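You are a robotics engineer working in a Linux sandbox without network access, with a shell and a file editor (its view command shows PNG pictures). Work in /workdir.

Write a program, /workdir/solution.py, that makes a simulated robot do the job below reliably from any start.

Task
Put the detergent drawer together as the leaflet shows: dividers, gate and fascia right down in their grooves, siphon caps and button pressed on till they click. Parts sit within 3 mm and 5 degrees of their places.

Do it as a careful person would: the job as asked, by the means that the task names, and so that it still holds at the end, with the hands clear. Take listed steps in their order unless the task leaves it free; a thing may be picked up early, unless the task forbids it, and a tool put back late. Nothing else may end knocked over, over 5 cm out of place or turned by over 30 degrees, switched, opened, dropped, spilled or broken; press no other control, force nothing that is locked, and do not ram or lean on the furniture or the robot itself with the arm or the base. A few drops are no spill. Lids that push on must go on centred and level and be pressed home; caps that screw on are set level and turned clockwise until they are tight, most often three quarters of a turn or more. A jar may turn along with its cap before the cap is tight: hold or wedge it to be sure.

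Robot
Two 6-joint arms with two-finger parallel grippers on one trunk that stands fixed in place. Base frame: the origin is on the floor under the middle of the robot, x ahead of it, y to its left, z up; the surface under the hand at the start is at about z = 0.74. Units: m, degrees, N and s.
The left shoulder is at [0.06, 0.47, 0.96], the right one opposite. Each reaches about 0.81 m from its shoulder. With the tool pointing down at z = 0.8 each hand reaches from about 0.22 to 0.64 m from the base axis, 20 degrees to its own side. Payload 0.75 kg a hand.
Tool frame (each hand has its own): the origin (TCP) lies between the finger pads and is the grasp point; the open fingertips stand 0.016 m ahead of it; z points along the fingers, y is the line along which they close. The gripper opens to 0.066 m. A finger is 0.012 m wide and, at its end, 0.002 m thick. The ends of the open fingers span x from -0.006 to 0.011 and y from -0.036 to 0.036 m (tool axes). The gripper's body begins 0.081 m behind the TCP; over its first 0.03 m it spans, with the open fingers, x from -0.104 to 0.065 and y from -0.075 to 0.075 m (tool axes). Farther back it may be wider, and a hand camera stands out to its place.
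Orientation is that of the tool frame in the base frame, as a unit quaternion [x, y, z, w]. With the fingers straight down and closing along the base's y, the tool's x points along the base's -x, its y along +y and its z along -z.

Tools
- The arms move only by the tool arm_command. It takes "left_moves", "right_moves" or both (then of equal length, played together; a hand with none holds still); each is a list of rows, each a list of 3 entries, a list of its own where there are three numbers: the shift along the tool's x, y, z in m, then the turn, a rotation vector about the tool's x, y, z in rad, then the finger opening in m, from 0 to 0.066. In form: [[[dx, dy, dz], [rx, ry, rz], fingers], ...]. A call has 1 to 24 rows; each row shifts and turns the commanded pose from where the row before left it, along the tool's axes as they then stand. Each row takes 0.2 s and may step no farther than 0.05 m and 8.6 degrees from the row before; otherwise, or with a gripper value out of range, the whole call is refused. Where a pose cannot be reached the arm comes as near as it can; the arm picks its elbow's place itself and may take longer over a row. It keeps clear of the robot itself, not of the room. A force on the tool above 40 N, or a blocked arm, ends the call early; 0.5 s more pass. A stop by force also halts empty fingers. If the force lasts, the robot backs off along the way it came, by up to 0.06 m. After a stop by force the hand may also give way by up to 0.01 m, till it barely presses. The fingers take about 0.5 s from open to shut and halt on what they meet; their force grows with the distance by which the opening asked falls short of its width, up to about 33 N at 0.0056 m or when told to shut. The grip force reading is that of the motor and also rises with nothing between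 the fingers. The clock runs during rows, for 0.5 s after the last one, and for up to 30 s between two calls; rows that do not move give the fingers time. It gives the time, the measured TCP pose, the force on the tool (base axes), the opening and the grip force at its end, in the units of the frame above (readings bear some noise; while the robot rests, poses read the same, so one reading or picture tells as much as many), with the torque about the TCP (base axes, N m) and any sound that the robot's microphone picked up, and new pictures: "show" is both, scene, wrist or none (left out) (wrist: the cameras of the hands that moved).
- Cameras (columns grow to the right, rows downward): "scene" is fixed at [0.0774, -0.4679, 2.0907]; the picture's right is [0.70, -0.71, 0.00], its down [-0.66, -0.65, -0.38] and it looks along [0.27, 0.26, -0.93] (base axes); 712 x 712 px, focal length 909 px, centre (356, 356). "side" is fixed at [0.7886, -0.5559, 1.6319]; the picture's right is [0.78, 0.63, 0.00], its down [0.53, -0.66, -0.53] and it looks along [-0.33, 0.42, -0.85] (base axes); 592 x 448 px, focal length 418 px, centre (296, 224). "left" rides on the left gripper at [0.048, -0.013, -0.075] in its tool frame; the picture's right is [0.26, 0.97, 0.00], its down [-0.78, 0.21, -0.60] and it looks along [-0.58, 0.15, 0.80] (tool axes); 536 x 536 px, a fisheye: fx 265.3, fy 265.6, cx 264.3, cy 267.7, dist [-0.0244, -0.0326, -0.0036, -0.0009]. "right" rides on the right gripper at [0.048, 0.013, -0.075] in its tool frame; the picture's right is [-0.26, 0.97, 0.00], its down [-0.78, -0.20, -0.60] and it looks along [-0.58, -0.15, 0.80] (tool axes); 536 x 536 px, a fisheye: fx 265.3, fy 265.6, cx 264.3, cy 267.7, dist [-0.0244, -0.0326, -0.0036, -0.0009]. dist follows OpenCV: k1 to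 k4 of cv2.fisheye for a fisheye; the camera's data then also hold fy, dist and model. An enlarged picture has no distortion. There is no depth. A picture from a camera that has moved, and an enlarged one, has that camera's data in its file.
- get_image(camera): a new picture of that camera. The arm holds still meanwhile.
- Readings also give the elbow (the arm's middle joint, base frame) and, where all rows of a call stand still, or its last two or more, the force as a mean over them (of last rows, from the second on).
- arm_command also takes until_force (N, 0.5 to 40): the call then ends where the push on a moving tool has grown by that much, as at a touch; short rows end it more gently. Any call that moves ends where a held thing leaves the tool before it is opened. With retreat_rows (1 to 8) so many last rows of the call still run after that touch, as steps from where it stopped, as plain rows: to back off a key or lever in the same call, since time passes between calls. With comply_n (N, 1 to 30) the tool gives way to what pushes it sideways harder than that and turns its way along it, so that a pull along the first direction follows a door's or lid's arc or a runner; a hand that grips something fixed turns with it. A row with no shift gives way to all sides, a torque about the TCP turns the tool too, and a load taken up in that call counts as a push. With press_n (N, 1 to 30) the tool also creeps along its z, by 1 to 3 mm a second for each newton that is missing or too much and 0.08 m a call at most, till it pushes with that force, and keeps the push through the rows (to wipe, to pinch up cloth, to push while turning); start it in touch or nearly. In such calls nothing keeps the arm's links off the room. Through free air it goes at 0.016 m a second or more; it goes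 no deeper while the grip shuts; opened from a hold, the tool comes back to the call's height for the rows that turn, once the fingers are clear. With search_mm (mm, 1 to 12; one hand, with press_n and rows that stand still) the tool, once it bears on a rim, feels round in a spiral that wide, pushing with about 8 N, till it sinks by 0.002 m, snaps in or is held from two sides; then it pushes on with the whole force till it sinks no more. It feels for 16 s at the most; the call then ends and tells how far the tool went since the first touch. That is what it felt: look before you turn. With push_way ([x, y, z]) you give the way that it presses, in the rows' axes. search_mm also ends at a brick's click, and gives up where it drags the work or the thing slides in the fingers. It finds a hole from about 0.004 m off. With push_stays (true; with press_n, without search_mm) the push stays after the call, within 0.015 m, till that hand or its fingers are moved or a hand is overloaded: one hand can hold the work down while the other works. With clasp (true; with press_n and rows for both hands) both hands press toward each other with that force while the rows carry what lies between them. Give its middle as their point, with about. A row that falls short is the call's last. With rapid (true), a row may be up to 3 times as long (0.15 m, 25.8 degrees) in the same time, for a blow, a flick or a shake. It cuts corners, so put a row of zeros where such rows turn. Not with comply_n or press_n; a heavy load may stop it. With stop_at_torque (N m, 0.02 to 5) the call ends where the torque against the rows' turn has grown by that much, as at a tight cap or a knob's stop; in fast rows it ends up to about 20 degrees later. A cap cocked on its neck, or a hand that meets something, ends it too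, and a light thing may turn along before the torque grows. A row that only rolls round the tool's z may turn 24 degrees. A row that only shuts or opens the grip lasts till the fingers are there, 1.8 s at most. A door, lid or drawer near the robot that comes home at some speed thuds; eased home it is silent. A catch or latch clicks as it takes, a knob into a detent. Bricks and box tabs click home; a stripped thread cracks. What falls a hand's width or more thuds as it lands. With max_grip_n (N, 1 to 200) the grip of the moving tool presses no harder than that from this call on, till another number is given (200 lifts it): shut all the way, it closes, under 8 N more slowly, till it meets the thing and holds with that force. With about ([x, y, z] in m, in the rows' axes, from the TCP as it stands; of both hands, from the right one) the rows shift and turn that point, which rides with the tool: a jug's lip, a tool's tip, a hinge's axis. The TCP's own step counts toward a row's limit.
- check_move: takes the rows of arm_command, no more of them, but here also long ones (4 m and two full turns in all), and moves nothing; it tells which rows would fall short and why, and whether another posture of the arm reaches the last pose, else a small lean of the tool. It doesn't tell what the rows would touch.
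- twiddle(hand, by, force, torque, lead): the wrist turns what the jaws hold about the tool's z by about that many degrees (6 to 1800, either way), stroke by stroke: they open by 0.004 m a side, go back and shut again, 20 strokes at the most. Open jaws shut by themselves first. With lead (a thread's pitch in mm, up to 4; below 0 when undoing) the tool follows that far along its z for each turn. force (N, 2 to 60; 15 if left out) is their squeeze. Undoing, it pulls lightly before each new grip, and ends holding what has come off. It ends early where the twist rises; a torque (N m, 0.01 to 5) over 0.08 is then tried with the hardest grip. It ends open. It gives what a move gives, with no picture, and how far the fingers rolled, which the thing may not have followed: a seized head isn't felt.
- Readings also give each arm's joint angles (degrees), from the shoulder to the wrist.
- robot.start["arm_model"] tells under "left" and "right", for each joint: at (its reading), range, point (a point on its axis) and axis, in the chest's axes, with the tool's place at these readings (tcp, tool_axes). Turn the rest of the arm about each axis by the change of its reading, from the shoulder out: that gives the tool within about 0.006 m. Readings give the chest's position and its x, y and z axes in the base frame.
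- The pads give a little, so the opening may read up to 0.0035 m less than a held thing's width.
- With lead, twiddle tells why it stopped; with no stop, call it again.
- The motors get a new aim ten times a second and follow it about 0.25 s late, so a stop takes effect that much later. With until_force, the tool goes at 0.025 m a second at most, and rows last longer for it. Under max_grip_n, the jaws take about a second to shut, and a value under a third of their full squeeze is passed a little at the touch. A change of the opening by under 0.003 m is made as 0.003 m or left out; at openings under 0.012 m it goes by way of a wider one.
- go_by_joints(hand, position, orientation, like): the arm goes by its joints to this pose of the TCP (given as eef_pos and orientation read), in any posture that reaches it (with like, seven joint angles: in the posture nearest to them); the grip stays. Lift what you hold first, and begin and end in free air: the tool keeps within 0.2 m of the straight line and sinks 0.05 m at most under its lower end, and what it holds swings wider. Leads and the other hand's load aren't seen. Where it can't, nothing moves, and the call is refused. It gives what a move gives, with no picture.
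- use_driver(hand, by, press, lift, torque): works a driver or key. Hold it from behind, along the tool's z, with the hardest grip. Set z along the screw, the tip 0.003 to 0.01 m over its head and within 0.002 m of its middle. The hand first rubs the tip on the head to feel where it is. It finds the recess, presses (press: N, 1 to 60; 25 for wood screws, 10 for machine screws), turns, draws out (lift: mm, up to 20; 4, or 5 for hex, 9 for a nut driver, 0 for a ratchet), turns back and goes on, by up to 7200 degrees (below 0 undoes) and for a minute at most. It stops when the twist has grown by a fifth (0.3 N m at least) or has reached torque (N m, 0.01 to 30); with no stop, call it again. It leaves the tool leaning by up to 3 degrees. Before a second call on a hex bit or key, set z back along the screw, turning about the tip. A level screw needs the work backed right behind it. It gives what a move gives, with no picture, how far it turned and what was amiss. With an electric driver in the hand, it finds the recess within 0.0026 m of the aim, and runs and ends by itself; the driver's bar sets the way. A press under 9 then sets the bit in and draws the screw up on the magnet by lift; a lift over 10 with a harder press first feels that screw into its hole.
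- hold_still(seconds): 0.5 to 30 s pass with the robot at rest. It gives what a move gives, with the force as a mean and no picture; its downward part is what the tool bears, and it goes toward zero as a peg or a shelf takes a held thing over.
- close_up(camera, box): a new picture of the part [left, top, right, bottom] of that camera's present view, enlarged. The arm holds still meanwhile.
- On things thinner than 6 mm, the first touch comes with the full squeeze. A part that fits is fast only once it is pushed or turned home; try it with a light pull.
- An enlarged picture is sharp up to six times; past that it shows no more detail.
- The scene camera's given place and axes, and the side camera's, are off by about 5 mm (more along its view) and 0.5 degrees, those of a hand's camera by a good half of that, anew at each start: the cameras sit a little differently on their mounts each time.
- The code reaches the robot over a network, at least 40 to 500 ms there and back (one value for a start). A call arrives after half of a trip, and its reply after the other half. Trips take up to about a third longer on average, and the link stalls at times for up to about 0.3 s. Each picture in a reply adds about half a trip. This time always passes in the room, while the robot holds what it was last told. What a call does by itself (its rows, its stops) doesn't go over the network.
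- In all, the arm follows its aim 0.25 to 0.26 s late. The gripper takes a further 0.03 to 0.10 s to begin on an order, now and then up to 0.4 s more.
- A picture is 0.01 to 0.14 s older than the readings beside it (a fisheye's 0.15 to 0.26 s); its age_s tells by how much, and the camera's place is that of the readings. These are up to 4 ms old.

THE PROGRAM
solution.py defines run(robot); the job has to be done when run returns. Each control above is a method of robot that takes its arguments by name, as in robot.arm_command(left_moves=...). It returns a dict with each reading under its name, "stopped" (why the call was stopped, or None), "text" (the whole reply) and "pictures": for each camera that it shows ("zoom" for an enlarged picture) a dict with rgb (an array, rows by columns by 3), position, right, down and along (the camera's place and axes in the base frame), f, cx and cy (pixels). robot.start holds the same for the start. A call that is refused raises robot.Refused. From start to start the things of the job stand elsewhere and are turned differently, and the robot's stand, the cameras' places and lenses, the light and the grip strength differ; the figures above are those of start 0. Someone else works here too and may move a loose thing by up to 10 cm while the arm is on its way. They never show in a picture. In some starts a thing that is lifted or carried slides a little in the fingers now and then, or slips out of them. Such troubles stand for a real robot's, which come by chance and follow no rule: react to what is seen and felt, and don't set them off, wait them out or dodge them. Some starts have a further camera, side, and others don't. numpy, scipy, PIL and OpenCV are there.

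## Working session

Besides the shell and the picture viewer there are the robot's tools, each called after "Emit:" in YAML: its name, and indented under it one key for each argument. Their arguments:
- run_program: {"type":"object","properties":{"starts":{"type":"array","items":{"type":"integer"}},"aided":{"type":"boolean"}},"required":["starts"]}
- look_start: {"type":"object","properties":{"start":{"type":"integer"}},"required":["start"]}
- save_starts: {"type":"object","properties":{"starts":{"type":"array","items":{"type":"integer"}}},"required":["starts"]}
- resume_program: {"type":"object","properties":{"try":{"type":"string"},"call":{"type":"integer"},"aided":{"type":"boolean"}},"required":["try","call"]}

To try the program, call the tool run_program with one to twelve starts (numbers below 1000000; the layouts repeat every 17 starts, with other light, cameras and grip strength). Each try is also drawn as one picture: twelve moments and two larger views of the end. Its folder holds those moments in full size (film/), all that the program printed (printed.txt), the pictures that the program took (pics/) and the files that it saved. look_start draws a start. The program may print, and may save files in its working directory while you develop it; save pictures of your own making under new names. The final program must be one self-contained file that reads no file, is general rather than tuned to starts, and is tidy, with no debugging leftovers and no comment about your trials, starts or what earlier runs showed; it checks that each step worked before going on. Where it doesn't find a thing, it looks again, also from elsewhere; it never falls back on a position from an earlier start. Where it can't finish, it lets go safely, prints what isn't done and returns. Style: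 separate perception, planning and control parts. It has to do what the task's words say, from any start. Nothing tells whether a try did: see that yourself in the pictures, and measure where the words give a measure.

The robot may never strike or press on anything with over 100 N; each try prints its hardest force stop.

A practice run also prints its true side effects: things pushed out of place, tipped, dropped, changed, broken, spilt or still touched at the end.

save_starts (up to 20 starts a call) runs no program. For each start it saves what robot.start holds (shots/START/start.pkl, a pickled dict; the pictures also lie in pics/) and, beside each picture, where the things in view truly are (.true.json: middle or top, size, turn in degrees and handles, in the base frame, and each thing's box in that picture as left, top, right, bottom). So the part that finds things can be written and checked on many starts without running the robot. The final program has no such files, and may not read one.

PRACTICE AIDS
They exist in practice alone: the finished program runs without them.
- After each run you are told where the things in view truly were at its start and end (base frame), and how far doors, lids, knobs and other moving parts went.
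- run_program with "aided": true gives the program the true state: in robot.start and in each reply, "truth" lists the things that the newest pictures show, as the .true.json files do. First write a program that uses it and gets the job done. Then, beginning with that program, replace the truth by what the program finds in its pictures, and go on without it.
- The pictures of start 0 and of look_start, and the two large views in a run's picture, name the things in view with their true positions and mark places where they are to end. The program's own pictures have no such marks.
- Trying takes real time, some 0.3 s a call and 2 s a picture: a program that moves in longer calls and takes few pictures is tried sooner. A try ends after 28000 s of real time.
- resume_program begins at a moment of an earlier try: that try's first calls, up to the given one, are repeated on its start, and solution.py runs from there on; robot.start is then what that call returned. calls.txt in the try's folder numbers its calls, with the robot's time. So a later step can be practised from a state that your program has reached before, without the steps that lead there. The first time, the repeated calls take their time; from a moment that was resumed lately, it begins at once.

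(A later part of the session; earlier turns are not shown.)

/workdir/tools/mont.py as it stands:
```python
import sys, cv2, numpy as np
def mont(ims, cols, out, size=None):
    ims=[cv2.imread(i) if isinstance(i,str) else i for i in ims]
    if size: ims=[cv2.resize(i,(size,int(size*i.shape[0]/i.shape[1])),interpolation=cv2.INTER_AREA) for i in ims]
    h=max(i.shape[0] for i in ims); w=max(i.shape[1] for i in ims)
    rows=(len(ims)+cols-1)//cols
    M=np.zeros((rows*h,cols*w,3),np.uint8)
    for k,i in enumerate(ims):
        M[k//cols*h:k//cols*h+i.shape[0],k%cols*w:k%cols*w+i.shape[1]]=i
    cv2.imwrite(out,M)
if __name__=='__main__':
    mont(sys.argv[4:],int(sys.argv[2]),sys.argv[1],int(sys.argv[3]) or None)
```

```bash
cd /workdir && ls runs/030_start8 | grep -v "look\|state"; cat runs/030_start8/printed.txt | cut -c1-100; grep -v "  aim\|find" runs/030_start8/notes.txt | sed -n '/done gate/,$p' | cut -c1-170 | head -70
```

```text
calls.txt
film
film.png
log.pkl
notes.txt
pics
printed.txt
solution.py
the cap does not enter its guide
the cap does not enter its guide
the cap does not enter its guide
the cap does not enter its guide
the cap does not enter its guide
done [True, True, True, True, False, False, False, False, False]
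[239 487s] checkpoint done gate
[239 487s] next cap -4.3 -4.3 best -3.3
[244 503s] look 69 [ 0.81  0.38  0.26  0.44  0.26 -0.44] drawe:0.75 sipho:0.65 cover:0.72 cap:0.69 cap:0.74 butto:0.04 long :0.63 short:0.78
[246 506s] look 70 [ 0.28  0.04 -0.2   0.07 -0.01 -0.04] drawe:0.73 sipho:0.71 cover:0.70 cap:0.72 cap:0.69 long :0.70 short:0.83
[246 506s] cap end 40 0.86 0.45
[248 509s] look 71 [-0.2   0.3  -0.14  0.04 -0.09 -0.1 ] drawe:0.71 sipho:0.77 cover:0.78 cap:0.64 cap:0.72 long :0.67 short:0.85
[248 509s] cap end 40 1.01 0.56
[250 514s] look 72 [ 0.61  0.24  0.39  0.04 -0.39  0.04] drawe:0.75 sipho:0.59 cover:0.34 cap:0.05 cap:0.60 long :0.28
[250 514s] cap end 0 1.02 1.0
[250 514s] take cap right -11.98 lean 28.0 [10.93 -0.   32.08] 0.016 0.013000000000000001
[254 524s] look 73 [-0.44 -0.59  0.58 -0.15  0.08 -0.61] drawe:0.63 sipho:0.63 cover:0.56 cap:0.64 butto:0.56 long :0.66
[256 528s] look 74 [ 0.35  0.46  0.18 -0.1   0.14  0.15] drawe:0.59 sipho:0.61 cover:0.56 cap:0.62 butto:0.54 long :0.64
[258 532s] gripped [ 0.82 -1.1   1.06] 0.0147
[261 535s]   in hand [0. 0. 0. 0. 0. 0.]
[261 535s] look 75 [-0.14 -0.45 -0.51  0.17 -0.09  0.06] drawe:0.69 sipho:0.71 cover:0.63 cap:0.60 cap:0.47 long :0.66
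[261 535s] next cap None -inf best -7.4
[266 555s] look 76 [ 1.15 -0.14  0.4  -0.06 -0.5   0.27] drawe:0.77 divid:0.73 gate:0.66 long :0.60 fasci:0.60 short:0.57
[266 555s] slide to [0.38 0.01] -157.74363881798575 9
[266 555s] take drawer left -3.22 lean 15.0 [-113.5    28.63   46.45] 0.003 0.013000000000000001
[269 560s] look 77 [-0.14  0.24  0.11 -0.04 -0.07 -0.09] drawe:0.60 divid:0.77 long :0.61 short:0.46
[271 563s] look 78 [ 0.3  -0.15  0.13 -0.08  0.14  0.09] drawe:0.50 divid:0.77 long :0.42 short:0.43
[273 568s] gripped [ 0.5  -0.33 -0.5 ] 0.0025
[279 580s] look 79 [ 1.35  0.2  -0.18 -0.02 -0.18  0.11] drawe:0.67 sipho:0.79 gate:0.55 long :0.63 short:0.59 short:0.74
[279 580s] slid to [0.38 0.01] -157.242454414149
[279 580s] next cap -10.6 -7.7 best -7.4
[282 596s] checkpoint hover
[284 596s]   in hand [0. 0. 0. 0. 0. 0.]
[284 596s] look 80 [ 0.59 -0.01 -0.77 -0.23  0.27 -0.21] drawe:0.80 divid:0.79 gate:0.51 cap:0.49 long :0.79
[284 596s] rel [-1.59 -0.31 36.49 -1.59 -0.31 36.49] 2.3
[287 600s] look 81 [-1.27  0.99 -0.25  0.11  0.37  0.02] drawe:0.70 divid:0.86 gate:0.39 cap:0.53 long :0.71 short:0.74
[287 600s] rel [-0.92  0.46  7.26 -0.92  0.46  7.26] 1.3
[290 604s] look 82 [-0.07  0.28  0.35  0.18  0.12  0.07] drawe:0.72 divid:0.88 gate:0.40 cap:0.53 long :0.69 short:0.75
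[290 604s] rel [ 0.2  -0.42  3.17  0.2  -0.42  3.17] 0.6
[293 607s]   in hand [0. 0. 0. 0. 0. 0.]
[293 607s] look 83 [ 0.23 -0.19  0.27  0.06  0.02 -0.08] drawe:0.67 divid:0.87 gate:0.33 cap:0.50 long :0.67 short:0.73
[293 607s] rel [-1.47 -1.96  0.31 -1.47 -1.96  0.31] 2.8
[296 610s] look 84 [-0.05  0.02  0.02 -0.02  0.07  0.03] drawe:0.67 divid:0.87 gate:0.34 cap:0.52 long :0.66 short:0.73
[296 610s] rel [-3.1  -2.72  0.31 -3.1  -2.72  0.31] 4.4
[300 616s]   in hand [0. 0. 0. 0. 0. 0.]
[300 616s] look 85 [-0.21 -0.44 -0.47 -0.14  0.07 -0.12] drawe:0.70 divid:0.82 gate:0.54 cap:0.49 long :0.78 short:0.40
[300 616s] rel [ 1.92  2.1  29.71  1.92  2.1  29.71] 3.0
[303 620s] look 86 [-0.24  0.36  0.33  0.03  0.05  0.09] drawe:0.68 divid:0.88 gate:0.39 cap:0.52 long :0.71 short:0.74
[303 620s] rel [0.04 0.64 8.53 0.04 0.64 8.53] 1.3
[306 624s] look 87 [-0.07  0.19  0.38  0.07  0.07  0.04] drawe:0.69 divid:0.87 gate:0.36 cap:0.49 long :0.68 short:0.73
[306 624s] rel [-1.32  1.04  2.79 -1.32  1.04  2.79] 0.7
[309 627s]   in hand [0. 0. 0. 0. 0. 0.]
[309 627s] look 88 [-0.   -0.01 -0.07 -0.04 -0.05 -0.04] drawe:0.69 divid:0.88 gate:0.36 cap:0.49 long :0.65 short:0.74
[309 627s] rel [-3.33 -0.44  0.42 -3.33 -0.44  0.42] 3.6
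[312 630s] look 89 [ 0.17 -0.14 -0.03 -0.05  0.06 -0.12] drawe:0.69 divid:0.87 gate:0.35 cap:0.48 long :0.63 short:0.74
[312 630s] rel [-4.58 -1.2   0.29 -4.58 -1.2   0.29] 5.4
[316 636s]   in hand [0. 0. 0. 0. 0. 0.]
[316 636s] look 90 [-0.32 -0.22 -0.28 -0.1   0.03 -0.04] drawe:0.73 divid:0.82 gate:0.52 cap:0.47 long :0.79 short:0.57
[316 636s] rel [ 2.41  3.55 32.76  2.41  3.55 32.76] 4.6
[319 640s] look 91 [-0.11  0.43  0.24  0.01  0.17  0.06] drawe:0.69 divid:0.88 gate:0.39 cap:0.49 long :0.72 short:0.75
[319 640s] rel [-0.36  1.78  8.8  -0.36  1.78  8.8 ] 4.8
[327 655s] look 92 [0.14 0.29 0.24 0.1  0.05 0.07] drawe:0.70 divid:0.88 gate:0.40 cap:0.47 long :0.71 short:0.75
[327 655s] rel [ 1.45 -2.35  2.02  1.45 -2.35  2.02] 1.1
[330 659s]   in hand [0. 0. 0. 0. 0. 0.]
[330 659s] look 93 [ 0.02 -0.01 -0.03  0.04 -0.01 -0.06] drawe:0.71 divid:0.89 gate:0.37 cap:0.47 long :0.69 short:0.75
[330 659s] rel [-1.63 -3.51  0.45 -1.63 -3.51  0.45] 3.4
[333 662s] look 94 [-0.11  0.02  0.15 -0.08 -0.01  0.06] drawe:0.69 divid:0.88 gate:0.35 cap:0.49 long :0.68 short:0.74
[333 662s] rel [-2.49 -3.81  0.4  -2.49 -3.81  0.4 ] 4.7
[337 668s]   in hand [0. 0. 0. 0. 0. 0.]
[337 668s] look 95 [-0.11 -0.52 -0.65 -0.12 -0.05 -0.15] drawe:0.75 divid:0.80 gate:0.55 cap:0.45 long :0.71 short:0.50
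[337 668s] rel [ 2.14 -0.57 31.52  2.14 -0.57 31.52] 2.0
[340 672s] look 96 [-0.11  0.47  0.31  0.05  0.1   0.09] drawe:0.69 divid:0.89 gate:0.41 cap:0.51 long :0.72 short:0.75
[340 672s] rel [-0.39  1.76  8.53 -0.39  1.76  8.53] 2.5
[343 676s] look 97 [-0.01  0.01  0.05 -0.04 -0.02  0.03] drawe:0.71 divid:0.88 gate:0.39 cap:0.48 long :0.68 short:0.74
[343 676s] rel [-0.04  0.4   2.42 -0.04  0.4   2.42] 0.6
[346 679s]   in hand [0. 0. 0. 0. 0. 0.]
```

```bash
cd /workdir && grep -v "  aim\|find\| look " runs/030_start18/notes.txt | cut -c1-150 | head -90
```

```text
[5 3s] mount left 0.96 [ 1.46  1.83 -0.72  0.02  0.14 -0.47]
[11 12s] mount right 0.96 [ 1.06 -0.09 -5.68 -0.09  0.01 -0.02]
[21 18s] survey [('drawer', np.float64(0.7)), ('siphon board', np.float64(0.52)), ('divider board', np.float64(0.44)), ('leaflet', np.float64(0.68)), 
[21 18s] checkpoint surveyed
[21 18s] next long divider -1.9 -1.9 best -1.0
[25 41s] take long divider right -1.97 lean 23.0 [13.91  0.   42.54] 0.003 0.013000000000000001
[33 54s] gripped [-0.4  -0.22  0.02] 0.0019
[36 57s]   in hand [0. 0. 0. 0. 0. 0.]
[38 67s] checkpoint hover
[39 67s]   in hand [0. 0. 0. 0. 0. 0.]
[39 67s] rel [-15.24   0.52  29.65 -15.15  -0.51  36.18] 5.4
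[41 70s] rel [-8.03 -0.33  6.69 -7.91 -1.06 14.03] 1.4
[44 75s] rel [-3.7  -0.57  3.19 -3.62 -0.66  9.27] 0.9
[46 78s]   in hand [0. 0. 0. 0. 0. 0.]
[46 78s] rel [ 3.63 -1.7  -7.67  3.73 -1.36 -1.23] 2.3
[48 80s] rel [ 3.67 -1.71 -7.99  3.77 -1.35 -1.36] 2.3
[51 84s]   in hand [0. 0. 0. 0. 0. 0.]
[51 84s] rel [-20.24   0.84  25.09 -20.11  -0.63  32.65] 1.4
[53 87s] rel [-11.45   0.03   7.51 -11.34   0.35  14.45] 1.1
[55 90s] rel [-7.75 -0.33  2.65 -7.67  0.3   8.6 ] 0.9
[57 92s]   in hand [0. 0. 0. 0. 0. 0.]
[57 92s] rel [ 4.34 -1.87 -8.42  4.51 -0.75  0.22] 4.8
[59 94s] rel [  4.56  -1.27 -11.04   4.85  -0.8    0.24] 5.1
[62 99s]   in hand [0. 0. 0. 0. 0. 0.]
[62 99s] rel [-19.8    1.74  25.12 -19.64   1.43  33.54] 2.7
[64 102s] rel [-5.55 -0.57  7.4  -5.45 -0.68 14.11] 1.2
[66 105s] rel [-1.04 -0.33  2.7  -0.96 -0.45  8.66] 0.1
[68 107s]   in hand [0. 0. 0. 0. 0. 0.]
[68 107s] rel [ 2.7  -1.53 -8.98  2.89 -0.82  0.37] 3.2
[70 109s] rel [  3.15  -1.32 -12.42   3.51  -0.97   0.32] 4.6
[73 114s]   in hand [0. 0. 0. 0. 0. 0.]
[73 114s] rel [-14.83  -0.5   25.1  -14.7    0.32  32.77] 1.5
[75 117s] rel [-7.87 -1.09  7.22 -7.76 -0.54 13.89] 1.5
[78 122s] rel [-4.47  0.45  2.93 -4.39 -0.02  8.82] 0.6
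[80 124s]   in hand [0. 0. 0. 0. 0. 0.]
[80 124s] rel [-1.48 -0.79 -8.62 -1.3  -1.37  0.27] 4.0
[82 126s] rel [ -0.46  -1.05 -12.05  -0.12  -1.37   0.2 ] 5.0
[85 131s]   in hand [0. 0. 0. 0. 0. 0.]
[85 131s] rel [-15.5    0.71  26.05 -15.35   0.27  34.2 ] 4.2
[87 134s] rel [-13.38   0.81   7.15 -13.27   0.66  14.  ] 0.4
[90 138s] rel [-10.07   0.41   3.05  -9.99   0.77   9.1 ] 0.3
[92 141s]   in hand [0. 0. 0. 0. 0. 0.]
[92 141s] rel [-6.51 -0.58 -8.3  -6.34 -0.22  0.46] 3.1
[94 143s] rel [ -5.73  -0.59 -10.66  -5.44  -0.41   0.64] 3.7
[97 148s]   in hand [0. 0. 0. 0. 0. 0.]
[97 148s] rel [-21.9    1.94  24.69 -21.75   1.9   32.85] 3.1
[99 151s] rel [-1.96 -0.51  7.46 -1.84 -0.95 14.7 ] 0.6
[103 157s] rel [ 0.81 -1.08  2.54  0.9  -1.19  8.76] 1.0
[105 160s]   in hand [0. 0. 0. 0. 0. 0.]
[105 160s] rel [ 3.78 -1.13 -9.83  4.01 -1.18  0.13] 5.2
[107 162s] rel [  4.03  -1.16 -13.5    4.45  -1.26   0.19] 7.0
[109 167s] TROUBLE the long divider does not enter its guide
[109 167s] checkpoint trouble
[120 174s] survey [('drawer', np.float64(0.76)), ('siphon board', np.float64(0.68)), ('divider board', np.float64(0.59)), ('long divider', np.float64(
[120 174s] next long divider -3.4 -3.4 best -0.9
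[121 188s] checkpoint hover
[122 188s]   in hand [0. 0. 0. 0. 0. 0.]
[122 188s] rel [-18.6   -3.91  27.14 -18.44  -5.2   35.62] 6.9
[124 191s] rel [-8.97 -0.04  6.58 -8.88 -1.34 12.93] 2.0
[127 196s] rel [-5.13 -0.03  2.75 -5.05 -0.32  8.88] 0.9
[129 199s]   in hand [0. 0. 0. 0. 0. 0.]
[129 199s] rel [-1.99 -0.55 -7.62 -1.91 -0.78 -1.77] 4.1
[131 203s]   in hand [0. 0. 0. 0. 0. 0.]
[131 203s] rel [  7.29  -0.88 -13.48   7.31  -0.28 -16.42] 4.3
[131 203s] down 0.0005 [-1.7 -1.6 14.9]
[133 207s] checkpoint released
[134 207s] off seat long divider 0.24 [-0.01 -0.2  -3.78] -2.8251803539402798
[134 207s] checkpoint done long divider
[134 207s] next short divider -2.2 -2.2 best -1.1
[138 220s] take short divider left -2.2 lean 30.0 [-1.08  0.   42.46] 0.003 0.013000000000000001
[148 240s] gripped [-0.43 -0.04 -0.4 ] 0.0019
[151 243s]   in hand [0. 0. 0. 0. 0. 0.]
[152 248s] checkpoint hover
[153 248s]   in hand [0. 0. 0. 0. 0. 0.]
[153 248s] rel [-0.79 27.08 24.35 -0.9  26.82 29.55] 4.6
[155 251s] rel [-0.71  9.67  6.45 -0.64  9.44 11.35] 1.8
[159 258s] rel [-0.24  4.96  2.17 -0.44  4.74  6.96] 0.7
[161 260s]   in hand [0. 0. 0. 0. 0. 0.]
[161 260s] rel [-1.04  4.09 -4.39  0.26  3.87  0.2 ] 4.6
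[163 262s] rel [-1.12  3.9  -4.32  0.28  3.69  0.19] 4.5
[166 266s]   in hand [0. 0. 0. 0. 0. 0.]
[166 266s] rel [-0.1  24.63 23.84 -0.14 24.43 28.48] 2.8
[168 269s] rel [-0.6  11.1   6.65 -0.43 10.91 11.14] 0.7
[170 272s] rel [-0.45  7.4   3.64 -0.4   7.2   8.21] 0.7
[172 274s]   in hand [0. 0. 0. 0. 0. 0.]
[172 274s] rel [-0.98  3.79 -3.98  0.29  3.59  0.43] 1.7
[174 276s] cap end 0 1.03 1.0
[174 276s] rel [-0.94  3.51 -3.95  0.3   3.31  0.47] 1.5
[177 280s]   in hand [0. 0. 0. 0. 0. 0.]
[177 280s] rel [ 2.27 28.32 23.92  2.29 28.09 28.83] 4.1
```

```bash
cd /workdir && rm -f view/a.png view/b.png; python3 tools/mont.py view/a.png 4 470 runs/030_start8/look{069,070,071,072,073,075d,082,082d}.jpg;  python3 tools/mont.py view/b.png 3 620 runs/030_start18/look{004,005,007,008,033,034}.jpg; grep " look \| rel" runs/030_start18/notes.txt | cut -c1-150 | head -16;  grep " look " runs/030_start18/notes.txt | cut -c1-150 | sed -n 30,38p
```

```text
[25 41s] look 1 [ 6.3  -0.38 -1.78 -0.03  0.36 -2.54] sipho:0.82 cover:0.67 cap:0.58 butto:0.51 long :0.82
[29 48s] look 2 [-0.48 -0.38 -0.3   0.23  0.09 -0.09] sipho:0.78 cover:0.63 butto:0.45 long :0.79
[31 50s] look 3 [ 0.22  0.27  0.25  0.05  0.09 -0.08] sipho:0.82 cover:0.66 butto:0.49 long :0.67
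[36 57s] look 4 [ 0.16  0.15  0.82 -0.03 -0.04  0.06] sipho:0.78 cover:0.62 butto:0.48 long :0.59
[39 67s] look 5 [-3.36  3.46  0.74  1.14 -0.12 -0.3 ] drawe:0.66 divid:0.80 long :0.49
[39 67s] rel [-15.24   0.52  29.65 -15.15  -0.51  36.18] 5.4
[41 70s] look 6 [0.1  0.17 0.02 0.11 0.12 0.06] drawe:0.71 divid:0.78 long :0.40
[41 70s] rel [-8.03 -0.33  6.69 -7.91 -1.06 14.03] 1.4
[44 75s] look 7 [-0.   -0.18  0.05  0.14  0.06  0.07] drawe:0.72 divid:0.78 long :0.38
[44 75s] rel [-3.7  -0.57  3.19 -3.62 -0.66  9.27] 0.9
[46 78s] look 8 [-0.01 -0.16 -0.13 -0.1  -0.02 -0.01] drawe:0.70 divid:0.77 long :0.34
[46 78s] rel [ 3.63 -1.7  -7.67  3.73 -1.36 -1.23] 2.3
[48 80s] look 9 [ 0.14 -0.05 -0.04 -0.03  0.02  0.04] drawe:0.69 divid:0.75 long :0.33
[48 80s] rel [ 3.67 -1.71 -7.99  3.77 -1.35 -1.36] 2.3
[51 84s] look 10 [ 0.07  0.42  0.15  0.14 -0.12  0.05] drawe:0.65 divid:0.83 long :0.43
[51 84s] rel [-20.24   0.84  25.09 -20.11  -0.63  32.65] 1.4
[97 148s] look 30 [-0.02 -0.27  0.17  0.05 -0.02 -0.15] drawe:0.64 divid:0.80 long :0.46
[99 151s] look 31 [-0.02 -0.19 -0.11 -0.01  0.04 -0.01] drawe:0.68 divid:0.81 long :0.43
[103 157s] look 32 [ 0.13 -0.2   0.09 -0.12 -0.03  0.01] drawe:0.67 divid:0.79 long :0.39
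[105 160s] look 33 [ 0.11 -0.09 -0.09 -0.09 -0.    0.1 ] drawe:0.65 divid:0.76 long :0.38
[107 162s] look 34 [-0.01 -0.03  0.13 -0.08  0.06  0.01] drawe:0.64 divid:0.78 long :0.38
[122 188s] look 35 [ 1.01 -2.2  -0.34 -0.22  0.11  0.39] drawe:0.71 divid:0.77 long :0.34 gate:0.31
[124 191s] look 36 [-0.22  0.07  0.01 -0.17 -0.1  -0.15] drawe:0.69 divid:0.81 long :0.42
[127 196s] look 37 [ 0.21 -0.   -0.1  -0.11  0.03 -0.11] drawe:0.69 divid:0.81 long :0.40
[129 199s] look 38 [-0.04 -0.24 -0.09 -0.01 -0.08  0.06] drawe:0.71 divid:0.77 long :0.38
```

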